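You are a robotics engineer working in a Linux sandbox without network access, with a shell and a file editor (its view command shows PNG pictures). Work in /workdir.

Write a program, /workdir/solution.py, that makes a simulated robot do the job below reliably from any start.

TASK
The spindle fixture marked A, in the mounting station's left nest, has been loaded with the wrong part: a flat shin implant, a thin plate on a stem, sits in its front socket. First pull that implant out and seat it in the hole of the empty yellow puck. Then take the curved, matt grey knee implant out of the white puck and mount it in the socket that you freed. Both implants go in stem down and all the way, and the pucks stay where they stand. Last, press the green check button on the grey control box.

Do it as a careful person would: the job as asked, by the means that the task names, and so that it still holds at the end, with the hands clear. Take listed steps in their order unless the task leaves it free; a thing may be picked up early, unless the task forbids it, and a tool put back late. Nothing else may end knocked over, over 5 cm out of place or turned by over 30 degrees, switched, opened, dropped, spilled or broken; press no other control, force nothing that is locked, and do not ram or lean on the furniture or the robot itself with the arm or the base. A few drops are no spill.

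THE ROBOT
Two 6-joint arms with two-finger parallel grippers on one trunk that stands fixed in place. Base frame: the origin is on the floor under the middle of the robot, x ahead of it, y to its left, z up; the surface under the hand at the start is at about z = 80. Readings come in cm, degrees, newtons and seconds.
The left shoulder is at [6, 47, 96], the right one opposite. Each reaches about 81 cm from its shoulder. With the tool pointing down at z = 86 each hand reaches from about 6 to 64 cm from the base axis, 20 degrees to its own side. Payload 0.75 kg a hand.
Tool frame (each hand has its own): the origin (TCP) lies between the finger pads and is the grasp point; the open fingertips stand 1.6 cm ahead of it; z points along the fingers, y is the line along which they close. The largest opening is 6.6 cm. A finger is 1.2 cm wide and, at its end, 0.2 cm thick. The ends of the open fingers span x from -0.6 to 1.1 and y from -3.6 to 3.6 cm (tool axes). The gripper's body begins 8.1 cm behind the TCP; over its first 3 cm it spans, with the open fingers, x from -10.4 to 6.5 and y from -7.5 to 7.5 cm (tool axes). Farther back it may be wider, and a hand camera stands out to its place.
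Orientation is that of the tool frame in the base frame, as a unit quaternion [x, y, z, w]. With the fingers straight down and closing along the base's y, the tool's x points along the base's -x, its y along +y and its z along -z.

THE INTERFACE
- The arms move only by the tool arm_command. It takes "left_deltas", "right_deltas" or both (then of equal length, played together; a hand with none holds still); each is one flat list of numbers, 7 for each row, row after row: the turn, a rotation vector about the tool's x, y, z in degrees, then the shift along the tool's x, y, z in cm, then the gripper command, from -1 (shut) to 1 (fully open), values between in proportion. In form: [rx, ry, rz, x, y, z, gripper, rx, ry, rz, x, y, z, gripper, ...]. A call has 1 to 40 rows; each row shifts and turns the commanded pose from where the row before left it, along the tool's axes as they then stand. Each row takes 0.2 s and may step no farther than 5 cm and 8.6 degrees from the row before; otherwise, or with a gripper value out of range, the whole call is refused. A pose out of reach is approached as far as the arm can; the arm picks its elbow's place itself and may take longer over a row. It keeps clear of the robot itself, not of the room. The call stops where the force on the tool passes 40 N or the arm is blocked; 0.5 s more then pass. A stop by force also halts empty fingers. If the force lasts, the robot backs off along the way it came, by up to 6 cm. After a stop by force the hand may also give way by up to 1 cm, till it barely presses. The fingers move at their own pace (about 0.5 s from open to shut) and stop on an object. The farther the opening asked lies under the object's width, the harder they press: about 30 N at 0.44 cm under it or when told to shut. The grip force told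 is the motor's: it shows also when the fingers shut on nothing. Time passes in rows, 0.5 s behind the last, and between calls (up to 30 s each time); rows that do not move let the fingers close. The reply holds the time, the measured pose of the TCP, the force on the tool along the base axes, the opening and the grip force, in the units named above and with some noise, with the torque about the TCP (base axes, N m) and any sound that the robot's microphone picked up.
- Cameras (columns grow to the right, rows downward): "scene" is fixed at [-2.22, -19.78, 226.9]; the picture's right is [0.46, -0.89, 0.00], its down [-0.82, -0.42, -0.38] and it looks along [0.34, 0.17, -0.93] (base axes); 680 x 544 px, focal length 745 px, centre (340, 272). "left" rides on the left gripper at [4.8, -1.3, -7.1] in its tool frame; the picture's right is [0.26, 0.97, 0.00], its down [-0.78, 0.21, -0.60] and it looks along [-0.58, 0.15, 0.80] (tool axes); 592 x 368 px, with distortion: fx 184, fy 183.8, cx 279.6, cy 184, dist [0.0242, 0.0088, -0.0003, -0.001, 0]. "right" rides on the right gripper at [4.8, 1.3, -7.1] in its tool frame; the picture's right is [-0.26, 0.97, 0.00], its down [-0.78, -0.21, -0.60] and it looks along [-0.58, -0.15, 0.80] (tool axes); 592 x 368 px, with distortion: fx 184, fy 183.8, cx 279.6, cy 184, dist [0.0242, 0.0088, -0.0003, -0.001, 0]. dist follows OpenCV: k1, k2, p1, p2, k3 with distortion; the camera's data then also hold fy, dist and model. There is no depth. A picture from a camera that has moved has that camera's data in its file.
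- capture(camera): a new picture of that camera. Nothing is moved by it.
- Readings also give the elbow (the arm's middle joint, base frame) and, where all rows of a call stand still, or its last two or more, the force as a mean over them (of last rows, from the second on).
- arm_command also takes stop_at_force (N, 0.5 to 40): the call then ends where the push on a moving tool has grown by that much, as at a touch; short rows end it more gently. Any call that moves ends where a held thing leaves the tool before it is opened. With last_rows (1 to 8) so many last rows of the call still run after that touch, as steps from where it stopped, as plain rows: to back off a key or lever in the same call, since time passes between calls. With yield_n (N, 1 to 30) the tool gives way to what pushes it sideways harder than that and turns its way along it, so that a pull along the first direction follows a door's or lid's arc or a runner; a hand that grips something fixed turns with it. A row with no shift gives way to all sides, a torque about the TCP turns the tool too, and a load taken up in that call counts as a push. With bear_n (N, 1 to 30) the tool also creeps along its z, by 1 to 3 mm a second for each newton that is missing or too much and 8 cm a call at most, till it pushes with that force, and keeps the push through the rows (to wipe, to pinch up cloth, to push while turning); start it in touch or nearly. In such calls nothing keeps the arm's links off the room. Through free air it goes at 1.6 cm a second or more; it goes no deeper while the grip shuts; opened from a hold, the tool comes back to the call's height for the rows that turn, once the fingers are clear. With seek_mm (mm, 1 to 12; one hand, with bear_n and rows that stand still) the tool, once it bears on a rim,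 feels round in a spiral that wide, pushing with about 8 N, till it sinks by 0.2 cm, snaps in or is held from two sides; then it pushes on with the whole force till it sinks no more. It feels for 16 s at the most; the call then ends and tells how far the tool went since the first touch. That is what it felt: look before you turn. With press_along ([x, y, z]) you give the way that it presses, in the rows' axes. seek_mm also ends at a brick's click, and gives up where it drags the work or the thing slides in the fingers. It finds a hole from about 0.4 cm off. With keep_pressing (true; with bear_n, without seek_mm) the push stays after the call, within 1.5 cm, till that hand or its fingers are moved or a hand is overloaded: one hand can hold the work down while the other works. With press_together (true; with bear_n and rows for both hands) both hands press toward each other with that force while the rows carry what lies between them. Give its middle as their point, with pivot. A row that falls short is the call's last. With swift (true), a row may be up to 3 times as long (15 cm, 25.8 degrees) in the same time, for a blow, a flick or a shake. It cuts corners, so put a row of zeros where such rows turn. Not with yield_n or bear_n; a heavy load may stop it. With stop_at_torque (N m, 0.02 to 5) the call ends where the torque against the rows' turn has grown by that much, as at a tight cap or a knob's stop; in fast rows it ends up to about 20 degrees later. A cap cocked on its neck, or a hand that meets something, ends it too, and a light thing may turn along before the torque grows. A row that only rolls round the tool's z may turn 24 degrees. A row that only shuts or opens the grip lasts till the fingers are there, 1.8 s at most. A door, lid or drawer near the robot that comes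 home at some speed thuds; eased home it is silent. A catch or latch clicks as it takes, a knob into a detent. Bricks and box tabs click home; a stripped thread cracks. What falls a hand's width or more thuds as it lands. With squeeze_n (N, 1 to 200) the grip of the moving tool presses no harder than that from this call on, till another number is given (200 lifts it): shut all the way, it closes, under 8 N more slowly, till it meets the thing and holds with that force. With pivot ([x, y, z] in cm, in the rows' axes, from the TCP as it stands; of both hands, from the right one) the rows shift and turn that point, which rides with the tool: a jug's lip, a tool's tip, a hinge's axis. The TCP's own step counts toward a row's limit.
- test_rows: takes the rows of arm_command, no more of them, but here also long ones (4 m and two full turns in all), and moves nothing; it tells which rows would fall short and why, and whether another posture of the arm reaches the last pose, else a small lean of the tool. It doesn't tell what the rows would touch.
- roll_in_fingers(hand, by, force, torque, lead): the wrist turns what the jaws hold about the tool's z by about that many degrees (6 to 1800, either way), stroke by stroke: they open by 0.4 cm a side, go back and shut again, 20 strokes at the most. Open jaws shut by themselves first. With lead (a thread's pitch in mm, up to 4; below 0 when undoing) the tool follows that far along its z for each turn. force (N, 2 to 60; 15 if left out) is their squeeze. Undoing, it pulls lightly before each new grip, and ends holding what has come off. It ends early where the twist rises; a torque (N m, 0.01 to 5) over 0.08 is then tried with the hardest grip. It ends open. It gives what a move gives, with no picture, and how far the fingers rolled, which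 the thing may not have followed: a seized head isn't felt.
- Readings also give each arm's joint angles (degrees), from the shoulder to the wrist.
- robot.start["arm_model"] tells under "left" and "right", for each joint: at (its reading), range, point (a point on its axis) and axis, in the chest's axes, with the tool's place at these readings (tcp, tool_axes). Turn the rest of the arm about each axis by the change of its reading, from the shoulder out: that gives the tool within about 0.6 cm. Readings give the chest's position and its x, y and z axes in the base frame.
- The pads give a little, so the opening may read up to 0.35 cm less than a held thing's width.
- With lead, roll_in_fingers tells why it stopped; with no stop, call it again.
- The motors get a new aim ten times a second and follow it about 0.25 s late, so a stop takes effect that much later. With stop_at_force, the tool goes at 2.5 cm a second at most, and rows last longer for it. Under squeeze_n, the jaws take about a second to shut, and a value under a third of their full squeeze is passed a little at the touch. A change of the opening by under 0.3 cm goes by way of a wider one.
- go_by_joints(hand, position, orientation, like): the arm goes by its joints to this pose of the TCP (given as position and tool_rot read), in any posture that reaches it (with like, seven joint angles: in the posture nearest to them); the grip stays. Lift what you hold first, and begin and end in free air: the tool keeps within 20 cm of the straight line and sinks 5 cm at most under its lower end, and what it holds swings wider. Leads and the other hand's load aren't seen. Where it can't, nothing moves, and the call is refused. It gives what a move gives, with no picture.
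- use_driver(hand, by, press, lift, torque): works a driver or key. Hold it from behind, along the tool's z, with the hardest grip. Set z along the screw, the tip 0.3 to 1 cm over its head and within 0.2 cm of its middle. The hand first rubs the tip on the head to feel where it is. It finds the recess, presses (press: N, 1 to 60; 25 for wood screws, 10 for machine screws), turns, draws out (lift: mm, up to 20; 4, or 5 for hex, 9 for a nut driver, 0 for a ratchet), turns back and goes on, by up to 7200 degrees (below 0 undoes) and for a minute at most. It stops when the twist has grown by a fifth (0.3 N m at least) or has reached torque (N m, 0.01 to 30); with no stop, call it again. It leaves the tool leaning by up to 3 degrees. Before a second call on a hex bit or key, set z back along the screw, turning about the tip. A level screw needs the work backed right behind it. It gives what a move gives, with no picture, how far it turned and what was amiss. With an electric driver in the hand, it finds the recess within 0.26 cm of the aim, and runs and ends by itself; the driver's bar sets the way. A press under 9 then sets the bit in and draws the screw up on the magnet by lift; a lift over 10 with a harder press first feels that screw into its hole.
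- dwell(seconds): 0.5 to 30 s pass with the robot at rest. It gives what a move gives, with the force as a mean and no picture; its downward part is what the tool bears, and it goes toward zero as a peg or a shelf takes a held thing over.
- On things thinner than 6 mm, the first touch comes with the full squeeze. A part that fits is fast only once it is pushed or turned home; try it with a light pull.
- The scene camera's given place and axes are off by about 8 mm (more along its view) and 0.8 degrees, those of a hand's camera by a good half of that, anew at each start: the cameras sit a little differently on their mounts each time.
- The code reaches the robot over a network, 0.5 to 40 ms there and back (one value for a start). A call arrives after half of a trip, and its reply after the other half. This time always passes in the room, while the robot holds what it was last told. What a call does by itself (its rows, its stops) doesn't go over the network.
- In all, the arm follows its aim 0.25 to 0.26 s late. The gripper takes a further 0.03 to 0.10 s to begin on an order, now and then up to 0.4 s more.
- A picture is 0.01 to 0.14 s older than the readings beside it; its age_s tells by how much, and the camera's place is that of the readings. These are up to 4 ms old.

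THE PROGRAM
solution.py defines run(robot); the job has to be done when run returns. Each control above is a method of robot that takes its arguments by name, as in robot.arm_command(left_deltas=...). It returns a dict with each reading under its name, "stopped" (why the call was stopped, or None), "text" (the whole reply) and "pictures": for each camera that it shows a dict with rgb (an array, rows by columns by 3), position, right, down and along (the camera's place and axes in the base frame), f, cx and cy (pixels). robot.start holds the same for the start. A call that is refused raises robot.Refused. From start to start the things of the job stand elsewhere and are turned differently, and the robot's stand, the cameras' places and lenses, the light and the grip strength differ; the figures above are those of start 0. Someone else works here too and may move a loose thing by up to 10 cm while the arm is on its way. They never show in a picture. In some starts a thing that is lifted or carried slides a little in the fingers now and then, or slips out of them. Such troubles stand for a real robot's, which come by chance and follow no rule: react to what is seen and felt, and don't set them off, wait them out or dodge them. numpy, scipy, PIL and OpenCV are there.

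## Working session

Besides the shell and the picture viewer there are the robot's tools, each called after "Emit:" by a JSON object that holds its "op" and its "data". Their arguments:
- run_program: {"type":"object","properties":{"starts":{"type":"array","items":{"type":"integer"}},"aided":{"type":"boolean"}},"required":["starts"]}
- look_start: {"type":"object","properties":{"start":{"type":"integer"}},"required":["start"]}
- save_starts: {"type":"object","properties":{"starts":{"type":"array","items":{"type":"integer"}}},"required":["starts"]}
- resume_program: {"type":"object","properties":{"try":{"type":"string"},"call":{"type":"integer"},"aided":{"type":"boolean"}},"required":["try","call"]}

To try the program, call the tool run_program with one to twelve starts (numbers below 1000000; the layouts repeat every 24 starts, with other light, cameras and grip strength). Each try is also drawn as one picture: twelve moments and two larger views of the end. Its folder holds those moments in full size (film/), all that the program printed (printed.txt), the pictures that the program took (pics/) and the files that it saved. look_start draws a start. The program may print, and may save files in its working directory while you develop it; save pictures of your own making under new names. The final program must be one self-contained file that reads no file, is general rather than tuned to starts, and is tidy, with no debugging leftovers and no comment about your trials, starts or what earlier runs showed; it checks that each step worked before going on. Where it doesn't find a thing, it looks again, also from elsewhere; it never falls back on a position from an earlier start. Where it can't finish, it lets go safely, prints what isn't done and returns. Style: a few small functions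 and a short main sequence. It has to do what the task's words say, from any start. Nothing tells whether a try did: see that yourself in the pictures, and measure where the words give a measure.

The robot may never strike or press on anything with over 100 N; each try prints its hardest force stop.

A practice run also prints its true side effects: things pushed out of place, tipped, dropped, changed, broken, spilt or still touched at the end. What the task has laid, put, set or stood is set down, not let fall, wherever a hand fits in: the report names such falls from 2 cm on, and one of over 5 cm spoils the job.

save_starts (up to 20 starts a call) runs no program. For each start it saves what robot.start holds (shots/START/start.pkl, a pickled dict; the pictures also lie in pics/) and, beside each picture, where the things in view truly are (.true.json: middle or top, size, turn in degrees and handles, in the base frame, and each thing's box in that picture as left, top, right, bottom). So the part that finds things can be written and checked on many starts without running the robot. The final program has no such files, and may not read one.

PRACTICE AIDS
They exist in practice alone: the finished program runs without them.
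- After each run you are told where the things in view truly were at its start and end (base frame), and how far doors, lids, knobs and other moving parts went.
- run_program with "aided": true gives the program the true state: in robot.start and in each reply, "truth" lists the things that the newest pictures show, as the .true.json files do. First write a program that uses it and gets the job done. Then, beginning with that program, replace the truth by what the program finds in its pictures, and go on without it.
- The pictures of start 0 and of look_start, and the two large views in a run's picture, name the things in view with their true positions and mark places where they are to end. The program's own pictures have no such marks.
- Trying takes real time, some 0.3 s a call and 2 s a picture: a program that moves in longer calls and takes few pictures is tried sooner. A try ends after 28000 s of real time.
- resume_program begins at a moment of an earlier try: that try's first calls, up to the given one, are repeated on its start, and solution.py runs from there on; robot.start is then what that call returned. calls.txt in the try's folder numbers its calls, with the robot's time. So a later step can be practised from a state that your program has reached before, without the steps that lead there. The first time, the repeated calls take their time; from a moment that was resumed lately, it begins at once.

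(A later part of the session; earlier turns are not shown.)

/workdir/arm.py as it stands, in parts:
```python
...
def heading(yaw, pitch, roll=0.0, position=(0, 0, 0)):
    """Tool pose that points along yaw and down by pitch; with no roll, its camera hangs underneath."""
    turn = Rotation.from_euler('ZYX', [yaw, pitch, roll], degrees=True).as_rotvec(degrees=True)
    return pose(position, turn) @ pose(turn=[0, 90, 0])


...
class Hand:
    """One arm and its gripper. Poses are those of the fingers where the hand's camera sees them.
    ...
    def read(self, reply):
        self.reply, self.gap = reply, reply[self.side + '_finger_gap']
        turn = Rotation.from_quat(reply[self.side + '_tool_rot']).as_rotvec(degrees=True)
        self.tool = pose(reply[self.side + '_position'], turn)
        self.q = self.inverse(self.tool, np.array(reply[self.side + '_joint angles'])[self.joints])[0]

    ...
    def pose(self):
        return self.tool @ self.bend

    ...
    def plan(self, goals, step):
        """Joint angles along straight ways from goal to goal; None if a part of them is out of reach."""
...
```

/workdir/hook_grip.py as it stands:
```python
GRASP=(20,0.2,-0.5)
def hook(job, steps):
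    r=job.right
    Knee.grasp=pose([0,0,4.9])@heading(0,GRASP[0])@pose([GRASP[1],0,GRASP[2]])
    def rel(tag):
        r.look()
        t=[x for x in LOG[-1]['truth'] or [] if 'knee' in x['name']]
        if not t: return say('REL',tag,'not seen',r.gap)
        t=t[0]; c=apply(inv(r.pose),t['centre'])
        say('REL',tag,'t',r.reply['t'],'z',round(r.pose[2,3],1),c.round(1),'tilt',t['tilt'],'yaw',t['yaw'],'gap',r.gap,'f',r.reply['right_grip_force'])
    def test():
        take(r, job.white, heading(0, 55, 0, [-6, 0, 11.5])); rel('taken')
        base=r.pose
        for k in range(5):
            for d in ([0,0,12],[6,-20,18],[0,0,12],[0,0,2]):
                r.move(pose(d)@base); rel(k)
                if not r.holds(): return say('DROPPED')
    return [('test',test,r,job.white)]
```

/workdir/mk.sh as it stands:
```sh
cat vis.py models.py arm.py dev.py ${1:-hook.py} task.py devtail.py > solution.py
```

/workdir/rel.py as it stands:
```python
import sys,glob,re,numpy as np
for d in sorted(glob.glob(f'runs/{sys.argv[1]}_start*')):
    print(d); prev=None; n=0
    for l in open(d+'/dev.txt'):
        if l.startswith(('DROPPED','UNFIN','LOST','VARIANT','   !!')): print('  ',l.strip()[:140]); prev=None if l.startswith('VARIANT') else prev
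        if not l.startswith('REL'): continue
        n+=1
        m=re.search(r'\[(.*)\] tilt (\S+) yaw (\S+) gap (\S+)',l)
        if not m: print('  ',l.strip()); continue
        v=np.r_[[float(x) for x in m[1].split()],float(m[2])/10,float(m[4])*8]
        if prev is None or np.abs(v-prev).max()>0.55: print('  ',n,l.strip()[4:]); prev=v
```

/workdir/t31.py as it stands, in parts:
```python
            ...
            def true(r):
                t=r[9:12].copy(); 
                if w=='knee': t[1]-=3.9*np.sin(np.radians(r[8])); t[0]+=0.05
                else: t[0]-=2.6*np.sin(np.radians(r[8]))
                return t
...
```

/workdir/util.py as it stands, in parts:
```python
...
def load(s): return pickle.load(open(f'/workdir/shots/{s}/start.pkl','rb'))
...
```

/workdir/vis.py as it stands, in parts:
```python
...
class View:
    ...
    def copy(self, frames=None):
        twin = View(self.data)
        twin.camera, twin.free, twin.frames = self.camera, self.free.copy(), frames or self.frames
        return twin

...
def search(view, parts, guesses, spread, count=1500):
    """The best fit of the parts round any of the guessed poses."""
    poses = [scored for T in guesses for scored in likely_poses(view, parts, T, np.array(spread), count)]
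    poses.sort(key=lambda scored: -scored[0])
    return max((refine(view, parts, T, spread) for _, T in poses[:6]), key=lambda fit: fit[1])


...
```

Emit:
{"op": "run_program", "data": {"starts": [72,85,73,24], "aided": true}}

```text
start 72: the program ran to its end; ended at 88 s after 66 calls; force stops 0; side effects: casting is still touched; casting does not stay where it was left; picture: runs/062_start72/film.png
truly, at the start (base frame, cm): flat shin implant middle [69.4, -19.0, 105.6], turned -90.0 degrees; yellow puck socket top [42.9, -35.6, 82.0], turned 23.0 degrees; matt knee implant middle [44.0, -11.0, 85.9], turned -90.0 degrees; fixture A socket 1 top [69.5, -19.0, 103.0], turned -90.0 degrees; check button middle [61.7, 35.0, 86.8], slid to -0.0 (shut 0.0, open 0.5); carrier puck middle [42.9, -35.6, 82.3], turned 23.0 degrees; emergency stop button middle [62.7, 52.8, 88.7], slid to 0.0 (shut 0.0, open 0.9); nest selector switch middle [62.0, 46.5, 87.1], turned to -40.0 degrees (shut -40.0, open 40.0); turn button middle [61.7, 40.5, 86.8], slid to -0.0 (shut 0.0, open 0.5)
truly, at the end (base frame, cm): flat shin implant middle [69.4, -19.0, 105.6], turned -90.0 degrees; yellow puck socket top [42.9, -35.6, 82.0], turned 23.0 degrees; matt knee implant middle [42.9, -11.4, 92.6], turned -90.0 degrees; fixture A socket 1 top [69.5, -19.0, 103.0], turned -90.0 degrees; check button middle [61.7, 35.0, 86.8], slid to -0.0 (shut 0.0, open 0.5); carrier puck middle [43.9, -11.1, 82.3], turned -90.0 degrees; catch tray middle [60.5, -20.0, 80.7], turned -90.0 degrees; carrier puck middle [42.9, -35.6, 82.3], turned 23.0 degrees; middle table drawer middle [47.0, -24.3, 66.5], slid to 0.0 (shut 0.0, open 38.0); left turning nest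 middle [75.0, -19.0, 95.9], turned to -0.0 degrees (shut 0.0, open 360.0); socket tray middle [66.5, 14.0, 81.7], turned -90.0 degrees; spindle fixture middle [75.0, -19.0, 119.0], turned -90.0 degrees; emergency stop button middle [62.7, 52.8, 88.7], slid to 0.0 (shut 0.0, open 0.9); nest selector switch middle [62.0, 46.5, 87.1], turned to -40.0 degrees (shut -40.0, open 40.0); turn button middle [61.7, 40.5, 86.8], slid to -0.0 (shut 0.0, open 0.5); left table drawer middle [47.0, 22.2, 66.5], slid to 0.0 (shut 0.0, open 38.0)
truly, parts that move: check button slides from 0 (shut) to 5 (open) mm: -0 at the start, -0 to -0 on the way, -0 at the end; emergency stop button slides from 0 (shut) to 9 (open) mm: 0 at the start, 0 to 0 on the way, 0 at the end; nest selector switch turns from -40 (shut) to 40 (open) degrees: -40 at the start, -40 to -40 on the way, -40 at the end; turn button slides from 0 (shut) to 5 (open) mm: -0 at the start, -0 to -0 on the way, -0 at the end; middle table drawer slides from 0 (shut) to 380 (open) mm: 0 at the start, 0 to 0 on the way, 0 at the end; left turning nest turns from 0 (shut) to 360 (open) degrees: -0 at the start, -0 to -0 on the way, -0 at the end; left table drawer slides from 0 (shut) to 380 (open) mm: 0 at the start, 0 to 0 on the way, 0 at the end; right turning nest turns from 0 (shut) to 360 (open) degrees: 0 at the start, 0 to 0 on the way, 0 at the end

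start 85: the program ran to its end; ended at 88 s after 64 calls; force stops 0; side effects: casting is still touched; picture: runs/062_start85/film.png
truly, at the start (base frame, cm): flat shin implant middle [69.4, -19.0, 105.6], turned -90.0 degrees; yellow puck socket top [48.8, -37.8, 82.0], turned 19.0 degrees; matt knee implant middle [44.0, -11.0, 85.9], turned -90.0 degrees; check button middle [61.7, 35.0, 86.8], slid to -0.0 (shut 0.0, open 0.5); carrier puck middle [48.8, -37.8, 82.3], turned 19.0 degrees; emergency stop button middle [62.7, 52.8, 88.7], slid to 0.0 (shut 0.0, open 0.9); nest selector switch middle [62.0, 46.5, 87.1], turned to -40.0 degrees (shut -40.0, open 40.0); turn button middle [61.7, 40.5, 86.8], slid to -0.0 (shut 0.0, open 0.5)
truly, at the end (base frame, cm): flat shin implant middle [69.4, -19.0, 105.6], turned -90.0 degrees; yellow puck socket top [48.8, -37.8, 82.0], turned 19.0 degrees; matt knee implant middle [43.3, -10.6, 92.1], turned -88.0 degrees; check button middle [61.7, 35.0, 86.8], slid to -0.0 (shut 0.0, open 0.5); carrier puck middle [44.0, -11.1, 82.3], turned -90.0 degrees; catch tray middle [60.5, -20.0, 80.7], turned -90.0 degrees; carrier puck middle [48.8, -37.8, 82.3], turned 19.0 degrees; middle table drawer middle [47.0, -24.3, 66.5], slid to 0.0 (shut 0.0, open 38.0); left turning nest middle [75.0, -19.0, 95.9], turned to -0.0 degrees (shut 0.0, open 360.0); socket tray middle [66.5, 14.0, 81.7], turned -90.0 degrees; spindle fixture middle [75.0, -19.0, 119.0], turned -90.0 degrees; left table drawer middle [47.0, 22.2, 66.5], slid to 0.0 (shut 0.0, open 38.0); emergency stop button middle [62.7, 52.8, 88.7], slid to 0.0 (shut 0.0, open 0.9); nest selector switch middle [62.0, 46.5, 87.1],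 turned to -40.0 degrees (shut -40.0, open 40.0); turn button middle [61.7, 40.5, 86.8], slid to -0.0 (shut 0.0, open 0.5)
truly, parts that move: check button slides from 0 (shut) to 5 (open) mm: -0 at the start, -0 to -0 on the way, -0 at the end; emergency stop button slides from 0 (shut) to 9 (open) mm: 0 at the start, 0 to 0 on the way, 0 at the end; nest selector switch turns from -40 (shut) to 40 (open) degrees: -40 at the start, -40 to -40 on the way, -40 at the end; turn button slides from 0 (shut) to 5 (open) mm: -0 at the start, -0 to -0 on the way, -0 at the end; middle table drawer slides from 0 (shut) to 380 (open) mm: 0 at the start, 0 to 0 on the way, 0 at the end; left turning nest turns from 0 (shut) to 360 (open) degrees: -0 at the start, -0 to -0 on the way, -0 at the end; left table drawer slides from 0 (shut) to 380 (open) mm: 0 at the start, 0 to 0 on the way, 0 at the end; right turning nest turns from 0 (shut) to 360 (open) degrees: 0 at the start, 0 to 0 on the way, 0 at the end

start 73: the program ran to its end; ended at 88 s after 66 calls; force stops 0; side effects: casting is still touched; casting does not stay where it was left; picture: runs/062_start73/film.png
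truly, at the start (base frame, cm): flat shin implant middle [69.4, -19.0, 105.6], turned -90.0 degrees; yellow puck socket top [40.5, -28.4, 82.0], turned -93.0 degrees; matt knee implant middle [44.0, -11.0, 85.9], turned -90.0 degrees; check button middle [61.7, 35.0, 86.8], slid to -0.0 (shut 0.0, open 0.5); carrier puck middle [40.5, -28.4, 82.3], turned -93.0 degrees; emergency stop button middle [62.7, 52.8, 88.7], slid to 0.0 (shut 0.0, open 0.9); nest selector switch middle [62.0, 46.5, 87.1], turned to -40.0 degrees (shut -40.0, open 40.0); turn button middle [61.7, 40.5, 86.8], slid to -0.0 (shut 0.0, open 0.5)
truly, at the end (base frame, cm): flat shin implant middle [69.4, -19.0, 105.6], turned -90.0 degrees; yellow puck socket top [40.5, -28.4, 82.0], turned -93.0 degrees; matt knee implant middle [43.0, -11.3, 92.0], turned -92.0 degrees; check button middle [61.7, 35.0, 86.8], slid to -0.0 (shut 0.0, open 0.5); carrier puck middle [44.0, -11.0, 82.3], turned -90.0 degrees; carrier puck middle [40.5, -28.4, 82.3], turned -93.0 degrees; catch tray middle [60.5, -20.0, 80.7], turned -90.0 degrees; middle table drawer middle [47.0, -24.3, 66.5], slid to 0.0 (shut 0.0, open 38.0); left turning nest middle [75.0, -19.0, 95.9], turned to -0.0 degrees (shut 0.0, open 360.0); socket tray middle [66.5, 14.0, 81.7], turned -90.0 degrees; spindle fixture middle [75.0, -19.0, 119.0], turned -90.0 degrees; emergency stop button middle [62.7, 52.8, 88.7], slid to 0.0 (shut 0.0, open 0.9); nest selector switch middle [62.0, 46.5, 87.1], turned to -40.0 degrees (shut -40.0, open 40.0); left table drawer middle [47.0, 22.2, 66.5], slid to 0.0 (shut 0.0, open 38.0); turn button middle [61.7, 40.5, 86.8], slid to -0.0 (shut 0.0, open 0.5)
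truly, parts that move: check button slides from 0 (shut) to 5 (open) mm: -0 at the start, -0 to -0 on the way, -0 at the end; emergency stop button slides from 0 (shut) to 9 (open) mm: 0 at the start, 0 to 0 on the way, 0 at the end; nest selector switch turns from -40 (shut) to 40 (open) degrees: -40 at the start, -40 to -40 on the way, -40 at the end; turn button slides from 0 (shut) to 5 (open) mm: -0 at the start, -0 to -0 on the way, -0 at the end; middle table drawer slides from 0 (shut) to 380 (open) mm: 0 at the start, 0 to 0 on the way, 0 at the end; left turning nest turns from 0 (shut) to 360 (open) degrees: -0 at the start, -0 to -0 on the way, -0 at the end; left table drawer slides from 0 (shut) to 380 (open) mm: 0 at the start, 0 to 0 on the way, 0 at the end; right turning nest turns from 0 (shut) to 360 (open) degrees: 0 at the start, 0 to 0 on the way, 0 at the end

start 24: the program ran to its end; ended at 91 s after 66 calls; force stops 0; side effects: casting is still touched; picture: runs/062_start24/film.png
truly, at the start (base frame, cm): flat shin implant middle [69.4, -19.0, 105.6], turned -90.0 degrees; yellow puck socket top [42.9, -35.6, 82.0], turned 23.0 degrees; matt knee implant middle [44.0, -11.0, 85.9], turned -90.0 degrees; fixture A socket 1 top [69.5, -19.0, 103.0], turned -90.0 degrees; check button middle [61.7, 35.0, 86.8], slid to -0.0 (shut 0.0, open 0.5); carrier puck middle [42.9, -35.6, 82.3], turned 23.0 degrees; emergency stop button middle [62.7, 52.8, 88.7], slid to 0.0 (shut 0.0, open 0.9); nest selector switch middle [62.0, 46.5, 87.1], turned to -40.0 degrees (shut -40.0, open 40.0); turn button middle [61.7, 40.5, 86.8], slid to -0.0 (shut 0.0, open 0.5)
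truly, at the end (base frame, cm): flat shin implant middle [69.4, -19.0, 105.6], turned -90.0 degrees; yellow puck socket top [42.9, -35.6, 82.0], turned 23.0 degrees; matt knee implant middle [42.9, -11.2, 92.9], turned -90.0 degrees; fixture A socket 1 top [69.5, -19.0, 103.0], turned -90.0 degrees; check button middle [61.7, 35.0, 86.8], slid to -0.0 (shut 0.0, open 0.5); carrier puck middle [44.0, -11.0, 82.3], turned -90.0 degrees; catch tray middle [60.5, -20.0, 80.7], turned -90.0 degrees; carrier puck middle [42.9, -35.6, 82.3], turned 23.0 degrees; middle table drawer middle [47.0, -24.3, 66.5], slid to 0.0 (shut 0.0, open 38.0); left turning nest middle [75.0, -19.0, 95.9], turned to -0.0 degrees (shut 0.0, open 360.0); socket tray middle [66.5, 14.0, 81.7], turned -90.0 degrees; spindle fixture middle [75.0, -19.0, 119.0], turned -90.0 degrees; emergency stop button middle [62.7, 52.8, 88.7], slid to 0.0 (shut 0.0, open 0.9); nest selector switch middle [62.0, 46.5, 87.1], turned to -40.0 degrees (shut -40.0, open 40.0); turn button middle [61.7, 40.5, 86.8], slid to -0.0 (shut 0.0, open 0.5); left table drawer middle [47.0, 22.2, 66.5], slid to 0.0 (shut 0.0, open 38.0)
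truly, parts that move: check button slides from 0 (shut) to 5 (open) mm: -0 at the start, -0 to -0 on the way, -0 at the end; emergency stop button slides from 0 (shut) to 9 (open) mm: 0 at the start, 0 to 0 on the way, 0 at the end; nest selector switch turns from -40 (shut) to 40 (open) degrees: -40 at the start, -40 to -40 on the way, -40 at the end; turn button slides from 0 (shut) to 5 (open) mm: -0 at the start, -0 to -0 on the way, -0 at the end; middle table drawer slides from 0 (shut) to 380 (open) mm: 0 at the start, 0 to 0 on the way, 0 at the end; left turning nest turns from 0 (shut) to 360 (open) degrees: -0 at the start, -0 to -0 on the way, -0 at the end; left table drawer slides from 0 (shut) to 380 (open) mm: 0 at the start, 0 to 0 on the way, 0 at the end; right turning nest turns from 0 (shut) to 360 (open) degrees: 0 at the start, 0 to 0 on the way, 0 at the end
```

```bash
cd /workdir && python rel.py 062
```

```text
runs/062_start24
   1 taken t 32.7 z 91.5 [ 0.2 -1.   1.6] tilt 0 yaw -90.0 gap 5.33 f 32.8
   3 0 t 38.5 z 110.4 [ 0.7 -1.3  1. ] tilt 4 yaw -89.0 gap 5.32 f 32.7
   8 1 t 53.8 z 102.9 [ 0.7 -1.1  1. ] tilt 17 yaw -90.0 gap 5.33 f 32.1
   18 4 t 81.8 z 102.9 [ 0.8 -0.9  0.6] tilt 24 yaw -88.0 gap 5.27 f 31.7
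runs/062_start72
   1 taken t 31.0 z 91.2 [ 0.  -0.8  1.6] tilt 1 yaw -90.0 gap 5.38 f 20.9
   15 3 t 70.8 z 110.3 [ 0.8 -1.1  0.8] tilt 11 yaw -89.0 gap 5.37 f 21.1
   16 3 t 74.3 z 102.7 [ 0.7 -1.   1. ] tilt 20 yaw -90.0 gap 5.37 f 20.5
   19 4 t 82.4 z 110.1 [ 1.1 -1.1  0.4] tilt 21 yaw -89.0 gap 5.37 f 20.3
   20 4 t 86.0 z 102.6 [ 0.9 -0.9  0.6] tilt 27 yaw -90.0 gap 5.37 f 20.6
runs/062_start73
   1 taken t 31.2 z 91.5 [ 1.1  0.2 -0.1] tilt 1 yaw -91.0 gap 5.35 f 32.5
   5 0 t 42.5 z 93.2 [ 1.4  0.2 -0.3] tilt 7 yaw -91.0 gap 5.34 f 32.9
   12 2 t 63.1 z 102.9 [ 1.6  0.2 -0.6] tilt 14 yaw -92.0 gap 5.3 f 32.4
runs/062_start85
   1 taken t 29.4 z 91.5 [0.7 0.5 0.9] tilt 1 yaw -90.0 gap 5.38 f 23.7
   4 0 t 38.9 z 103.5 [1.  0.4 0.5] tilt 10 yaw -89.0 gap 5.39 f 23.4
   11 2 t 58.4 z 109.9 [1.3 0.5 0.5] tilt 16 yaw -89.0 gap 5.39 f 24.1
```

```bash
cd /workdir && for r in 061 062; do for s in 73 85 72; do echo $r $s; grep -E "^(lift|approach 0)" runs/${r}_start$s/dev.txt | cut -c1-150; done; done; echo; grep -H "^put \[-0. *-0. *-2.8" runs/0[34]*/dev.txt | sed -E 's/runs.(.*).dev.txt.*# [0-9]+ t [0-9.]+/\1/' | sort -t'[' -k2 -n | awk 'NR%4==0' | cut -c1-120 | tail -14
```

```text
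061 73
approach 0 # 16 t 24.7 [ 43.1 -11.3  87.4] [ 0.04 -0.07 -0.02 -0.27 -0.18 -0.18] F [ -7 -10   5] gap 6.6 q [ 63  33 108 -99  60 138]
lift # 19 t 28.7 [ 43.1 -11.3  88.4] [-0.03 -0.   -0.49 -0.43  0.45  0.02] F [  2   6 -13] gap 5.64 q [ 63  32 108 -97  59 135]
lift # 21 t 30.6 [ 43.2 -11.2  90.5] [ 0.03  0.06 -0.31  0.13  0.4   0.17] F [  4   7 -12] gap 5.82 q [ 63  29 108 -96  58 132]
lift # 23 t 32.3 [ 43.1 -11.3  92.2] [-0.01 -0.04 -0.15  0.08 -0.05  0.18] F [  4   6 -13] gap 5.82 q [ 63  27 108 -94  58 130]
061 85
approach 0 # 16 t 23.9 [ 41.9 -11.4  87.3] [-0.07  0.03  0.04 -0.05 -0.14 -0.18] F [ -6 -10   6] gap 6.59 q [ 65  34 108 -94  60 137]
lift # 19 t 28.5 [ 41.9 -11.4  88.4] [-0.04 -0.11 -0.37 -0.31  0.32 -0.19] F [ 6 14 -7] gap 5.83 q [ 65  32 108 -92  59 135]
lift # 21 t 30.3 [ 41.9 -11.5  90.4] [-0.07 -0.15 -0.39 -0.11  0.44 -0.28] F [  2   3 -13] gap 5.83 q [ 65  29 108 -90  59 132]
lift # 23 t 32.0 [ 41.9 -11.3  91.9] [-0.05  0.   -0.35 -0.2   0.48 -0.11] F [  0   1 -13] gap 5.83 q [ 65  27 108 -89  59 129]
061 72
approach 0 # 18 t 26.3 [ 41.  -10.2  87.1] [-0.01  0.    0.07  0.01  0.04 -0.72] F [ -6 -11   5] gap 6.6 q [  66   34  108 -101   59  136]
lift # 21 t 30.4 [ 40.9 -10.4  87.7] [-0.11 -0.23 -0.89 -0.51  0.84 -0.42] F [  2   6 -13] gap 5.65 q [ 66  33 107 -98  59 133]
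lift # 23 t 32.2 [ 41.  -10.2  90.2] [-0.08 -0.04 -0.47 -0.55  0.59  0.1 ] F [  2   6 -13] gap 5.65 q [ 66  30 107 -97  58 129]
lift # 25 t 33.9 [ 40.9 -10.2  91.8] [-0.1  -0.02 -0.3  -0.26  0.56  0.08] F [  0   0 -14] gap 5.65 q [ 66  27 107 -95  58 127]
062 73
approach 0 # 18 t 24.2 [ 44.4 -11.1  86.8] [-0.    0.09 -0.07  0.15  0.09 -0.35] F [ -7 -12   5] gap 6.6 q [ 61  35 106 -99  59 137]
lift # 21 t 28.0 [ 44.5 -11.1  88.1] [ 0.02 -0.01 -0.29 -0.41  0.08  0.09] F [  4   8 -13] gap 5.35 q [ 61  34 106 -98  58 135]
lift # 23 t 29.7 [ 44.6 -11.1  90.2] [ 0.03  0.03 -0.14 -0.41 -0.14  0.18] F [  5  11 -13] gap 5.35 q [ 61  31 106 -96  58 131]
lift # 25 t 31.2 [ 44.5 -11.2  91.6] [-0.04 -0.14 -0.28 -0.14  0.4  -0.29] F [  3   6 -12] gap 5.35 q [ 61  29 106 -94  57 129]
062 85
approach 0 # 16 t 21.7 [ 43.4 -11.4  86.8] [-0.04  0.01  0.1   0.05 -0.22 -0.65] F [ -7 -10   5] gap 6.59 q [ 63  35 107 -96  58 137]
lift # 19 t 25.7 [ 43.4 -11.5  87.9] [-0.07 -0.18 -0.45 -0.43  0.08 -0.33] F [  7  12 -13] gap 5.38 q [ 63  33 107 -94  58 135]
lift # 21 t 27.7 [ 43.4 -11.5  89.9] [-0.12 -0.15 -0.46 -0.91  0.42 -0.2 ] F [  1   4 -13] gap 5.38 q [ 63  30 107 -92  58 131]
lift # 23 t 29.4 [ 43.4 -11.3  91.5] [-0.1  -0.03 -0.35 -0.27  0.26  0.14] F [  2   2 -12] gap 5.38 q [ 63  28 107 -91  57 129]
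062 72
approach 0 # 18 t 23.2 [ 42.4 -10.2  86.5] [ 0.02  0.05  0.02 -0.18  0.02 -0.83] F [ -6 -11   5] gap 6.6 q [  64   36  106 -102   58  136]
lift # 21 t 27.0 [ 42.4 -10.4  87. ] [-0.12 -0.18 -1.04 -0.64  0.5  -0.12] F [  6  14 -14] gap 5.38 q [  64   35  106 -101   58  134]
lift # 23 t 29.1 [ 42.5 -10.1  89.5] [-0.04  0.04 -0.55 -0.36  0.72  0.44] F [  4  11 -15] gap 5.38 q [ 64  31 106 -99  57 130]
lift # 25 t 31.0 [ 42.5 -10.2  91.2] [-0.01  0.02 -0.27 -0.21  0.46  0.36] F [  0  -1 -13] gap 5.38 q [ 64  29 106 -98  57 127]

039_start48 [ 66.7 -17.6 108.4]  F [21 15  0] gap 5.66 q [ 32  30  68 -60  25  58]
030_start24 [ 66.9 -17.6 108.2]  F [20 15  0] gap 5.6 q [ 32  30  67 -60  24  59]
039_start43 [ 67.3 -18.9 108.6]  F [21 13  0] gap 5.61 q [ 30  29  68 -54  23  59]
035_start42 [ 67.6 -14.8 108. ]  F [24 15  1] gap 5.63 q [ 34  35  61 -57  27  65]
034_start28 [ 67.8 -19.8 108.5]  F [18  9 -3] gap 5.69 q [ 28  28  75 -82  15  88]
039_start55 [ 67.9 -18.6 108.5]  F [21 14 -1] gap 5.66 q [ 30  30  67 -53  24  52]
035_start35 [ 68.1 -14.7 108.4]  F [25 17  2] gap 5.63 q [ 34  36  56 -50  31  58]
035_start31 [ 68.3 -18.4 108.2]  F [20 13  0] gap 5.62 q [ 30  32  64 -56  27  54]
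039_start54 [ 68.6 -19.2 108.3]  F [19 12  2] gap 5.67 q [ 30  32  64 -53  28  58]
```

```bash
cd /workdir && sed -i 's/^GRASP=.*/GRASP=(20,-0.6,-1.0)/' hook_grip.py && sh mk.sh hook_grip.py
```

```text
(no output)
```

Emit:
{"op": "run_program", "data": {"starts": [72,85,73,24], "aided": true}}

```text
start 72: the program ran to its end; ended at 91 s after 68 calls; force stops 0; side effects: casting is still touched; casting does not stay where it was left; picture: runs/063_start72/film.png
truly, at the start (base frame, cm): flat shin implant middle [69.4, -19.0, 105.6], turned -90.0 degrees; yellow puck socket top [42.9, -35.6, 82.0], turned 23.0 degrees; matt knee implant middle [44.0, -11.0, 85.9], turned -90.0 degrees; fixture A socket 1 top [69.5, -19.0, 103.0], turned -90.0 degrees; check button middle [61.7, 35.0, 86.8], slid to -0.0 (shut 0.0, open 0.5); carrier puck middle [42.9, -35.6, 82.3], turned 23.0 degrees; emergency stop button middle [62.7, 52.8, 88.7], slid to 0.0 (shut 0.0, open 0.9); nest selector switch middle [62.0, 46.5, 87.1], turned to -40.0 degrees (shut -40.0, open 40.0); turn button middle [61.7, 40.5, 86.8], slid to -0.0 (shut 0.0, open 0.5)
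truly, at the end (base frame, cm): flat shin implant middle [69.4, -19.0, 105.6], turned -90.0 degrees; yellow puck socket top [42.9, -35.6, 82.0], turned 23.0 degrees; matt knee implant middle [42.8, -11.2, 93.2], turned -85.0 degrees; fixture A socket 1 top [69.5, -19.0, 103.0], turned -90.0 degrees; check button middle [61.7, 35.0, 86.8], slid to -0.0 (shut 0.0, open 0.5); carrier puck middle [43.9, -11.1, 82.3], turned -90.0 degrees; catch tray middle [60.5, -20.0, 80.7], turned -90.0 degrees; carrier puck middle [42.9, -35.6, 82.3], turned 23.0 degrees; middle table drawer middle [47.0, -24.3, 66.5], slid to 0.0 (shut 0.0, open 38.0); left turning nest middle [75.0, -19.0, 95.9], turned to -0.0 degrees (shut 0.0, open 360.0); socket tray middle [66.5, 14.0, 81.7], turned -90.0 degrees; spindle fixture middle [75.0, -19.0, 119.0], turned -90.0 degrees; emergency stop button middle [62.7, 52.8, 88.7], slid to 0.0 (shut 0.0, open 0.9); nest selector switch middle [62.0, 46.5, 87.1], turned to -40.0 degrees (shut -40.0, open 40.0); turn button middle [61.7, 40.5, 86.8], slid to -0.0 (shut 0.0, open 0.5); left table drawer middle [47.0, 22.2, 66.5], slid to 0.0 (shut 0.0, open 38.0)
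truly, parts that move: check button slides from 0 (shut) to 5 (open) mm: -0 at the start, -0 to -0 on the way, -0 at the end; emergency stop button slides from 0 (shut) to 9 (open) mm: 0 at the start, 0 to 0 on the way, 0 at the end; nest selector switch turns from -40 (shut) to 40 (open) degrees: -40 at the start, -40 to -40 on the way, -40 at the end; turn button slides from 0 (shut) to 5 (open) mm: -0 at the start, -0 to -0 on the way, -0 at the end; middle table drawer slides from 0 (shut) to 380 (open) mm: 0 at the start, 0 to 0 on the way, 0 at the end; left turning nest turns from 0 (shut) to 360 (open) degrees: -0 at the start, -0 to -0 on the way, -0 at the end; left table drawer slides from 0 (shut) to 380 (open) mm: 0 at the start, 0 to 0 on the way, 0 at the end; right turning nest turns from 0 (shut) to 360 (open) degrees: 0 at the start, 0 to 0 on the way, 0 at the end

start 85: the program ran to its end; ended at 88 s after 64 calls; force stops 0; side effects: casting is still touched; casting does not stay where it was left; picture: runs/063_start85/film.png
truly, at the start (base frame, cm): flat shin implant middle [69.4, -19.0, 105.6], turned -90.0 degrees; yellow puck socket top [48.8, -37.8, 82.0], turned 19.0 degrees; matt knee implant middle [44.0, -11.0, 85.9], turned -90.0 degrees; check button middle [61.7, 35.0, 86.8], slid to -0.0 (shut 0.0, open 0.5); carrier puck middle [48.8, -37.8, 82.3], turned 19.0 degrees; emergency stop button middle [62.7, 52.8, 88.7], slid to 0.0 (shut 0.0, open 0.9); nest selector switch middle [62.0, 46.5, 87.1], turned to -40.0 degrees (shut -40.0, open 40.0); turn button middle [61.7, 40.5, 86.8], slid to -0.0 (shut 0.0, open 0.5)
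truly, at the end (base frame, cm): flat shin implant middle [69.4, -19.0, 105.6], turned -90.0 degrees; yellow puck socket top [48.8, -37.8, 82.0], turned 19.0 degrees; matt knee implant middle [43.1, -9.8, 92.6], turned -79.0 degrees; check button middle [61.7, 35.0, 86.8], slid to -0.0 (shut 0.0, open 0.5); carrier puck middle [44.0, -11.0, 82.3], turned -90.0 degrees; catch tray middle [60.5, -20.0, 80.7], turned -90.0 degrees; carrier puck middle [48.8, -37.8, 82.3], turned 19.0 degrees; middle table drawer middle [47.0, -24.3, 66.5], slid to 0.0 (shut 0.0, open 38.0); left turning nest middle [75.0, -19.0, 95.9], turned to -0.0 degrees (shut 0.0, open 360.0); socket tray middle [66.5, 14.0, 81.7], turned -90.0 degrees; spindle fixture middle [75.0, -19.0, 119.0], turned -90.0 degrees; emergency stop button middle [62.7, 52.8, 88.7], slid to 0.0 (shut 0.0, open 0.9); nest selector switch middle [62.0, 46.5, 87.1], turned to -40.0 degrees (shut -40.0, open 40.0); left table drawer middle [47.0, 22.2, 66.5], slid to 0.0 (shut 0.0, open 38.0); turn button middle [61.7, 40.5, 86.8], slid to -0.0 (shut 0.0, open 0.5)
truly, parts that move: check button slides from 0 (shut) to 5 (open) mm: -0 at the start, -0 to -0 on the way, -0 at the end; emergency stop button slides from 0 (shut) to 9 (open) mm: 0 at the start, 0 to 0 on the way, 0 at the end; nest selector switch turns from -40 (shut) to 40 (open) degrees: -40 at the start, -40 to -40 on the way, -40 at the end; turn button slides from 0 (shut) to 5 (open) mm: -0 at the start, -0 to -0 on the way, -0 at the end; middle table drawer slides from 0 (shut) to 380 (open) mm: 0 at the start, 0 to 0 on the way, 0 at the end; left turning nest turns from 0 (shut) to 360 (open) degrees: -0 at the start, -0 to -0 on the way,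 -0 at the end; left table drawer slides from 0 (shut) to 380 (open) mm: 0 at the start, 0 to 0 on the way, 0 at the end; right turning nest turns from 0 (shut) to 360 (open) degrees: 0 at the start, 0 to 0 on the way, 0 at the end

start 73: the program ran to its end; ended at 89 s after 66 calls; force stops 0; side effects: casting is still touched; casting does not stay where it was left; picture: runs/063_start73/film.png
truly, at the start (base frame, cm): flat shin implant middle [69.4, -19.0, 105.6], turned -90.0 degrees; yellow puck socket top [40.5, -28.4, 82.0], turned -93.0 degrees; matt knee implant middle [44.0, -11.0, 85.9], turned -90.0 degrees; check button middle [61.7, 35.0, 86.8], slid to -0.0 (shut 0.0, open 0.5); carrier puck middle [40.5, -28.4, 82.3], turned -93.0 degrees; emergency stop button middle [62.7, 52.8, 88.7], slid to 0.0 (shut 0.0, open 0.9); nest selector switch middle [62.0, 46.5, 87.1], turned to -40.0 degrees (shut -40.0, open 40.0); turn button middle [61.7, 40.5, 86.8], slid to -0.0 (shut 0.0, open 0.5)
truly, at the end (base frame, cm): flat shin implant middle [69.4, -19.0, 105.6], turned -90.0 degrees; yellow puck socket top [40.5, -28.4, 82.0], turned -93.0 degrees; matt knee implant middle [43.3, -11.6, 92.7], turned -94.0 degrees; check button middle [61.7, 35.0, 86.8], slid to -0.0 (shut 0.0, open 0.5); carrier puck middle [44.1, -10.9, 82.3], turned -90.0 degrees; carrier puck middle [40.5, -28.4, 82.3], turned -93.0 degrees; catch tray middle [60.5, -20.0, 80.7], turned -90.0 degrees; middle table drawer middle [47.0, -24.3, 66.5], slid to 0.0 (shut 0.0, open 38.0); left turning nest middle [75.0, -19.0, 95.9], turned to -0.0 degrees (shut 0.0, open 360.0); socket tray middle [66.5, 14.0, 81.7], turned -90.0 degrees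; spindle fixture middle [75.0, -19.0, 119.0], turned -90.0 degrees; emergency stop button middle [62.7, 52.8, 88.7], slid to 0.0 (shut 0.0, open 0.9); nest selector switch middle [62.0, 46.5, 87.1], turned to -40.0 degrees (shut -40.0, open 40.0); turn button middle [61.7, 40.5, 86.8], slid to -0.0 (shut 0.0, open 0.5); left table drawer middle [47.0, 22.2, 66.5], slid to 0.0 (shut 0.0, open 38.0)
truly, parts that move: check button slides from 0 (shut) to 5 (open) mm: -0 at the start, -0 to -0 on the way, -0 at the end; emergency stop button slides from 0 (shut) to 9 (open) mm: 0 at the start, 0 to 0 on the way, 0 at the end; nest selector switch turns from -40 (shut) to 40 (open) degrees: -40 at the start, -40 to -40 on the way, -40 at the end; turn button slides from 0 (shut) to 5 (open) mm: -0 at the start, -0 to -0 on the way, -0 at the end; middle table drawer slides from 0 (shut) to 380 (open) mm: 0 at the start, 0 to 0 on the way, 0 at the end; left turning nest turns from 0 (shut) to 360 (open) degrees: -0 at the start, -0 to -0 on the way, -0 at the end; left table drawer slides from 0 (shut) to 380 (open) mm: 0 at the start, 0 to 0 on the way, 0 at the end; right turning nest turns from 0 (shut) to 360 (open) degrees: 0 at the start, 0 to 0 on the way, 0 at the end

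start 24: the program ran to its end; ended at 92 s after 66 calls; force stops 0; side effects: casting is still touched; casting does not stay where it was left; picture: runs/063_start24/film.png
truly, at the start (base frame, cm): flat shin implant middle [69.4, -19.0, 105.6], turned -90.0 degrees; yellow puck socket top [42.9, -35.6, 82.0], turned 23.0 degrees; matt knee implant middle [44.0, -11.0, 85.9], turned -90.0 degrees; fixture A socket 1 top [69.5, -19.0, 103.0], turned -90.0 degrees; check button middle [61.7, 35.0, 86.8], slid to -0.0 (shut 0.0, open 0.5); carrier puck middle [42.9, -35.6, 82.3], turned 23.0 degrees; emergency stop button middle [62.7, 52.8, 88.7], slid to 0.0 (shut 0.0, open 0.9); nest selector switch middle [62.0, 46.5, 87.1], turned to -40.0 degrees (shut -40.0, open 40.0); turn button middle [61.7, 40.5, 86.8], slid to -0.0 (shut 0.0, open 0.5)
truly, at the end (base frame, cm): flat shin implant middle [69.4, -19.0, 105.6], turned -90.0 degrees; yellow puck socket top [42.9, -35.6, 82.0], turned 23.0 degrees; matt knee implant middle [43.8, -11.6, 93.0], turned -90.0 degrees; fixture A socket 1 top [69.5, -19.0, 103.0], turned -90.0 degrees; check button middle [61.7, 35.0, 86.8], slid to -0.0 (shut 0.0, open 0.5); carrier puck middle [43.9, -11.1, 82.3], turned -90.0 degrees; catch tray middle [60.5, -20.0, 80.7], turned -90.0 degrees; carrier puck middle [42.9, -35.6, 82.3], turned 23.0 degrees; middle table drawer middle [47.0, -24.3, 66.5], slid to 0.0 (shut 0.0, open 38.0); left turning nest middle [75.0, -19.0, 95.9], turned to -0.0 degrees (shut 0.0, open 360.0); socket tray middle [66.5, 14.0, 81.7], turned -90.0 degrees; spindle fixture middle [75.0, -19.0, 119.0], turned -90.0 degrees; emergency stop button middle [62.7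, 52.8, 88.7], slid to 0.0 (shut 0.0, open 0.9); nest selector switch middle [62.0, 46.5, 87.1], turned to -40.0 degrees (shut -40.0, open 40.0); turn button middle [61.7, 40.5, 86.8], slid to -0.0 (shut 0.0, open 0.5); left table drawer middle [47.0, 22.2, 66.5], slid to 0.0 (shut 0.0, open 38.0)
truly, parts that move: check button slides from 0 (shut) to 5 (open) mm: -0 at the start, -0 to -0 on the way, -0 at the end; emergency stop button slides from 0 (shut) to 9 (open) mm: 0 at the start, 0 to 0 on the way, 0 at the end; nest selector switch turns from -40 (shut) to 40 (open) degrees: -40 at the start, -40 to -40 on the way, -40 at the end; turn button slides from 0 (shut) to 5 (open) mm: -0 at the start, -0 to -0 on the way, -0 at the end; middle table drawer slides from 0 (shut) to 380 (open) mm: 0 at the start, 0 to 0 on the way, 0 at the end; left turning nest turns from 0 (shut) to 360 (open) degrees: -0 at the start, -0 to -0 on the way, -0 at the end; left table drawer slides from 0 (shut) to 380 (open) mm: 0 at the start, 0 to 0 on the way, 0 at the end; right turning nest turns from 0 (shut) to 360 (open) degrees: 0 at the start, 0 to 0 on the way, 0 at the end
```

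```bash
cd /workdir && python rel.py 063; for s in 24 72 73 85; do grep REL runs/063_start$s/dev.txt | awk '{for(i=1;i<=NF;i++) if($i=="tilt") printf "%s ", $(i+1)} END{print ""}'; done
```

```text
runs/063_start24
   1 taken t 33.2 z 92.3 [ 1.  -1.   2.1] tilt 1 yaw -90.0 gap 5.47 f 33.8
   7 1 t 50.6 z 111.1 [ 1.5 -1.1  1.3] tilt 5 yaw -88.0 gap 5.46 f 32.9
runs/063_start72
   1 taken t 33.4 z 92.2 [ 0.7 -0.8  2.1] tilt 0 yaw -90.0 gap 5.51 f 21.1
   2 0 t 35.8 z 103.8 [ 1.  -0.9  1.8] tilt 9 yaw -88.0 gap 5.51 f 21.2
   11 2 t 62.4 z 111.2 [ 1.5 -1.1  1.2] tilt 9 yaw -88.0 gap 5.52 f 20.3
   16 3 t 77.3 z 103.7 [ 1.2 -0.8  1.3] tilt 16 yaw -87.0 gap 5.47 f 20.8
runs/063_start73
   1 taken t 31.5 z 92.7 [2.  0.3 0.3] tilt 0 yaw -90.0 gap 5.49 f 32.5
   8 1 t 52.1 z 104.1 [ 2.   0.1 -0.2] tilt 7 yaw -91.0 gap 5.43 f 32.0
   19 4 t 83.1 z 111.6 [ 1.9 -0.1 -0.4] tilt 7 yaw -94.0 gap 5.35 f 29.5
runs/063_start85
   1 taken t 30.4 z 92.4 [1.5 0.4 1.3] tilt 1 yaw -90.0 gap 5.56 f 23.7
   9 1 t 53.4 z 94.3 [1.6 0.6 0.8] tilt 9 yaw -86.0 gap 5.5 f 22.4
   11 2 t 59.3 z 110.8 [1.6 0.8 0.6] tilt 13 yaw -84.0 gap 5.38 f 19.9
   16 3 t 74.7 z 104.3 [1.3 1.2 0.3] tilt 15 yaw -81.0 gap 5.28 f 21.7
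   19 4 t 82.6 z 110.7 [1.4 1.3 0.5] tilt 16 yaw -79.0 gap 5.21 f 20.8
1 2 2 3 4 6 5 6 5 6 4 6 5 6 5 6 5 6 5 7 5 
0 9 9 12 10 11 9 12 10 11 9 13 11 13 11 16 13 15 12 17 17 
0 0 1 3 3 2 5 7 7 6 5 7 8 5 5 7 7 6 7 10 10 
1 5 4 4 4 4 4 4 9 9 13 13 13 13 15 15 16 16 16 16 16 
```

```bash
cd /workdir && cat ik2.py | head -20; python - <<'E'
import re,glob,numpy as np
rows=[]
for f in glob.glob('runs/0[345]*/dev.txt'):
    for l in open(f):
        if l.startswith('put') and '-2.8]' in l[:30]:
            m=re.search(r't [0-9.]+ \[(.*?)\]\s+F \[(.*?)\] gap (\S+) q \[(.*?)\]',l)
            rows.append((f[5:16],*map(float,m[1].split()),*map(int,m[2].split()),*map(int,m[4].split())))
rows.sort(key=lambda r:r[9])
for r in rows[:10]+rows[len(rows)//2:len(rows)//2+1]: print(r)
print(len(rows))
E
python - <<'E'
import json,glob
S=set()
for f in glob.glob('/workdir/shots/*/**/*scene*.true.json',recursive=True):
    t=json.load(open(f)); t=t if isinstance(t,list) else t.get('things',t)
    for x in t:
        if 'shin' in x['name']: S.add((int(f.split('/')[3])%24,tuple(x['centre'][:2])))
from collections import defaultdict
D=defaultdict(list)
for k,c in sorted(S): D[c].append(k)
for c in D: print(c,D[c])
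E
```

```text
from dbg import *
exec(open('arm.py').read())
class R: start=load(0)
h=Hand(R,'right')
G=pose([0,0,4.9])@heading(0,20)@pose([0.2,0,-2.0])
def reach(goals,q):
    for g in goals:
        p=h.plan(g,3,q)
        if p is None: return None
        q=p[-1]
    return q
for s in ((69.5,-19),(69.5,-14),(69.5,-24),(74.5,-24),(74.5,-19),(74.5,-14)):
    print(s)
    for yaw in (0,10,20,30):
        out=[]
        for rot in (0,-10):
          for z in (2.3,):
            g=pose([*s,105.6+z],[0,0,yaw])@pose(turn=[0,rot,0])@G
            q=reach([pose([-15,0,5])@g,g],h.q)
            if q is None: out.append('--'); continue
('040_start38', 73.5, -23.6, 108.4, 32, 14, 6, 23, 39, 50, -28, 29, 27)
('035_start35', 68.1, -14.7, 108.4, 25, 17, 2, 34, 36, 56, -50, 31, 58)
('035_start42', 67.6, -14.8, 108.0, 24, 15, 1, 34, 35, 61, -57, 27, 65)
('039_start54', 68.6, -19.2, 108.3, 19, 12, 2, 30, 32, 64, -53, 28, 58)
('040_start52', 68.2, -19.9, 108.7, 15, 9, 8, 27, 30, 64, -28, 26, 36)
('035_start31', 68.3, -18.4, 108.2, 20, 13, 0, 30, 32, 64, -56, 27, 54)
('039_start49', 68.4, -19.4, 108.3, 23, 14, 2, 29, 31, 65, -53, 27, 56)
('054_start42', 67.7, -14.7, 108.3, 20, 15, -1, 33, 33, 65, -67, 20, 71)
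('038_start6/', 68.5, -19.2, 108.2, 20, 14, 1, 28, 31, 66, -48, 23, 52)
('039_start51', 67.7, -18.6, 108.3, 23, 15, 1, 31, 31, 66, -56, 25, 60)
('038_start0/', 66.5, -17.9, 108.3, 20, 16, -1, 32, 29, 68, -62, 25, 60)
51
(69.4, -19.0) [0, 1, 2, 3, 4, 5, 6, 7, 8, 9, 10, 13, 15, 16, 17, 19, 20, 23]
(69.4, -14.0) [11, 18]
(69.3, -24.0) [12]
(74.4, -24.0) [14, 22]
(69.4, -24.0) [21]
```

```bash
cd /workdir && cat > ik3.py <<'E'
from dbg import *
exec(open('arm.py').read())
class R: start=load(0)
h=Hand(R,'right'); q0=h.q.copy()
print(h.limits)
def reach(goals):
    h.q=q0
    p=h.plan(goals,3)
    return None if p is None else p[-1]
for name,G in (('old',pose([0,0,4.9])@heading(0,20)@pose([0.2,0,-2.0])),('new15',pose([0,0,4.9])@heading(0,15)@pose([0,0,-0.6])),('new20',pose([0,0,4.9])@heading(0,20)@pose([0.2,0,-0.5]))):
  print(name,'white',[reach([pose([-6,0,11.5])@pose([*w,84.6])@heading(0,55),pose([*w,82])@G@pose([0,0,-7]),pose([*w,82])@G]).round().astype(int) for w in ((44,-11),(44,-6),(49,-16))])
  for s in ((69.5,-19),(69.5,-14),(74.5,-24)):
    for swing in (0,7,13):
        out=[]
        for yaw in (-5,0,5,10,14,20):
          o=[]
          for z,lean in ((0.6,12),(-2.8,0)):
            g=pose([*s,105.6+z],[0,0,yaw])@pose(turn=[-lean,0,0])@pose([-2,0,6.3],[0,-swing,0])@pose([2,0,-6.3])@G
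            g=pose([*s,105.6+z],[0,0,yaw])@pose(turn=[-lean,0,0])@pose([-2,0,6.3])@pose(turn=[0,-swing,0])@pose([2,0,-6.3])@G
            q=reach([pose([-15,0,5])@g,g]); o.append('--' if q is None else f'{q[2]:.0f}/{q[4]:.0f}')
          out.append(f'{yaw}: '+','.join(o))
        print('  ',s,swing,'  '.join(out))
E
python ik3.py
```

```text
[[-175. -104.    2. -175. -105. -175.]
 [ 175.   70.  178.  175.  126.  175.]]
old white [array([ 64,  33, 109, -97,  59, 139]), array([ 67,  39,  97, -91,  60, 132]), array([  54,   31,  113, -108,   53,  144])]
   (69.5, -19) 0 -5: 43/52,58/42  0: 51/45,63/35  5: 56/38,66/29  10: 60/32,69/22  14: 63/27,70/18  20: 66/20,72/12
   (69.5, -19) 7 -5: 52/46,64/40  0: 59/39,68/33  5: 63/32,71/26  10: 67/25,74/19  14: 69/20,75/14  20: 72/11,77/5
   (69.5, -19) 13 -5: 58/43,67/40  0: 64/36,71/34  5: 68/30,74/28  10: 71/23,77/22  14: 73/18,78/17  20: 76/10,80/12
   (69.5, -14) 0 -5: --,42/49  0: 29/54,49/42  5: 40/46,54/35  10: 47/39,58/29  14: 51/34,61/24  20: 55/27,63/18
   (69.5, -14) 7 -5: 31/53,49/45  0: 42/45,56/38  5: 50/38,60/31  10: 55/31,64/24  14: 59/26,66/19  20: 62/18,68/11
   (69.5, -14) 13 -5: 41/48,53/44  0: 49/41,59/38  5: 56/34,64/31  10: 60/28,67/25  14: 63/22,70/20  20: 67/14,72/13
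   (74.5, -24) 0 -5: 32/49,50/37  0: 41/42,54/31  5: 47/35,58/25  10: 51/29,60/20  14: 54/25,61/17  20: 56/21,61/15
   (74.5, -24) 7 -5: 44/40,56/33  0: 51/33,60/26  5: 55/26,63/19  10: 59/20,65/12  14: 61/14,66/7  20: 62/9,67/-4
   (74.5, -24) 13 -5: 51/36,60/33  0: 56/29,64/26  5: 60/22,67/20  10: 63/15,69/13  14: 65/10,70/9  20: 66/2,--
new15 white [array([  63,   37,  107, -103,   62,  144]), array([ 66,  42,  95, -97,  63, 136]), array([  53,   35,  111, -114,   58,  148])]
   (69.5, -19) 0 -5: 46/47,58/40  0: 52/40,63/33  5: 57/33,66/26  10: 61/27,69/19  14: 64/21,70/14  20: 66/14,71/6
   (69.5, -19) 7 -5: 53/43,62/39  0: 59/36,67/33  5: 63/29,70/26  10: 66/23,72/20  14: 69/17,74/15  20: 71/9,75/9
   (69.5, -19) 13 -5: 57/41,65/41  0: 62/35,69/35  5: 67/29,72/30  10: 70/23,75/24  14: 72/19,76/21  20: 73/13,77/17
   (69.5, -14) 0 -5: --,42/46  0: 33/48,49/39  5: 42/40,54/32  10: 48/33,58/25  14: 52/28,60/20  20: 56/21,62/12
   (69.5, -14) 7 -5: 33/49,48/44  0: 43/41,54/37  5: 50/35,59/30  10: 55/28,62/24  14: 58/22,64/19  20: 61/14,67/11
   (69.5, -14) 13 -5: 40/45,51/44  0: 48/39,57/38  5: 54/32,61/32  10: 59/26,65/26  14: 61/21,67/22  20: 64/14,69/17
   (74.5, -24) 0 -5: 35/43,50/34  0: 43/36,54/27  5: 48/29,57/21  10: 52/23,59/15  14: 54/18,60/10  20: 55/14,60/8
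   (74.5, -24) 7 -5: 44/36,55/32  0: 50/29,59/25  5: 54/22,61/19  10: 57/16,63/12  14: 59/10,64/7  20: 61/3,--
   (74.5, -24) 13 -5: 49/34,57/33  0: 54/27,61/27  5: 58/21,64/21  10: 61/15,66/17  14: 62/10,67/14  20: --,--
new20 white [array([ 63,  35, 107, -99,  57, 139]), array([ 65,  40,  95, -92,  59, 131]), array([  53,   33,  111, -109,   52,  144])]
   (69.5, -19) 0 -5: 38/52,54/42  0: 46/45,59/35  5: 51/39,62/29  10: 56/32,65/23  14: 59/27,66/18  20: 61/21,67/13
   (69.5, -19) 7 -5: 47/46,59/39  0: 54/39,64/32  5: 59/32,67/26  10: 62/25,69/19  14: 65/20,71/13  20: 67/12,72/5
   (69.5, -19) 13 -5: 53/42,62/39  0: 59/36,67/33  5: 63/29,70/26  10: 66/22,72/20  14: 69/17,74/16  20: 71/9,75/10
   (69.5, -14) 0 -5: --,36/50  0: 11/58,44/42  5: 32/47,49/36  10: 40/40,53/29  14: 45/35,56/25  20: 50/28,58/19
   (69.5, -14) 7 -5: 18/55,44/45  0: 35/46,50/38  5: 44/38,55/31  10: 49/31,59/24  14: 53/26,61/19  20: 57/18,63/11
   (69.5, -14) 13 -5: 33/48,48/44  0: 43/41,54/37  5: 50/34,59/30  10: 55/27,62/24  14: 58/22,64/19  20: 61/13,66/11
   (74.5, -24) 0 -5: 19/52,44/38  0: 33/43,49/32  5: 40/36,52/26  10: 45/31,54/21  14: 47/27,55/18  20: 50/23,56/17
   (74.5, -24) 7 -5: 37/41,51/33  0: 44/34,55/26  5: 49/27,58/19  10: 53/20,60/13  14: 55/16,61/8  20: 56/11,61/-6
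   (74.5, -24) 13 -5: 44/36,54/32  0: 50/29,58/25  5: 54/22,61/19  10: 57/15,63/12  14: 59/10,64/8  20: 60/1,--
```

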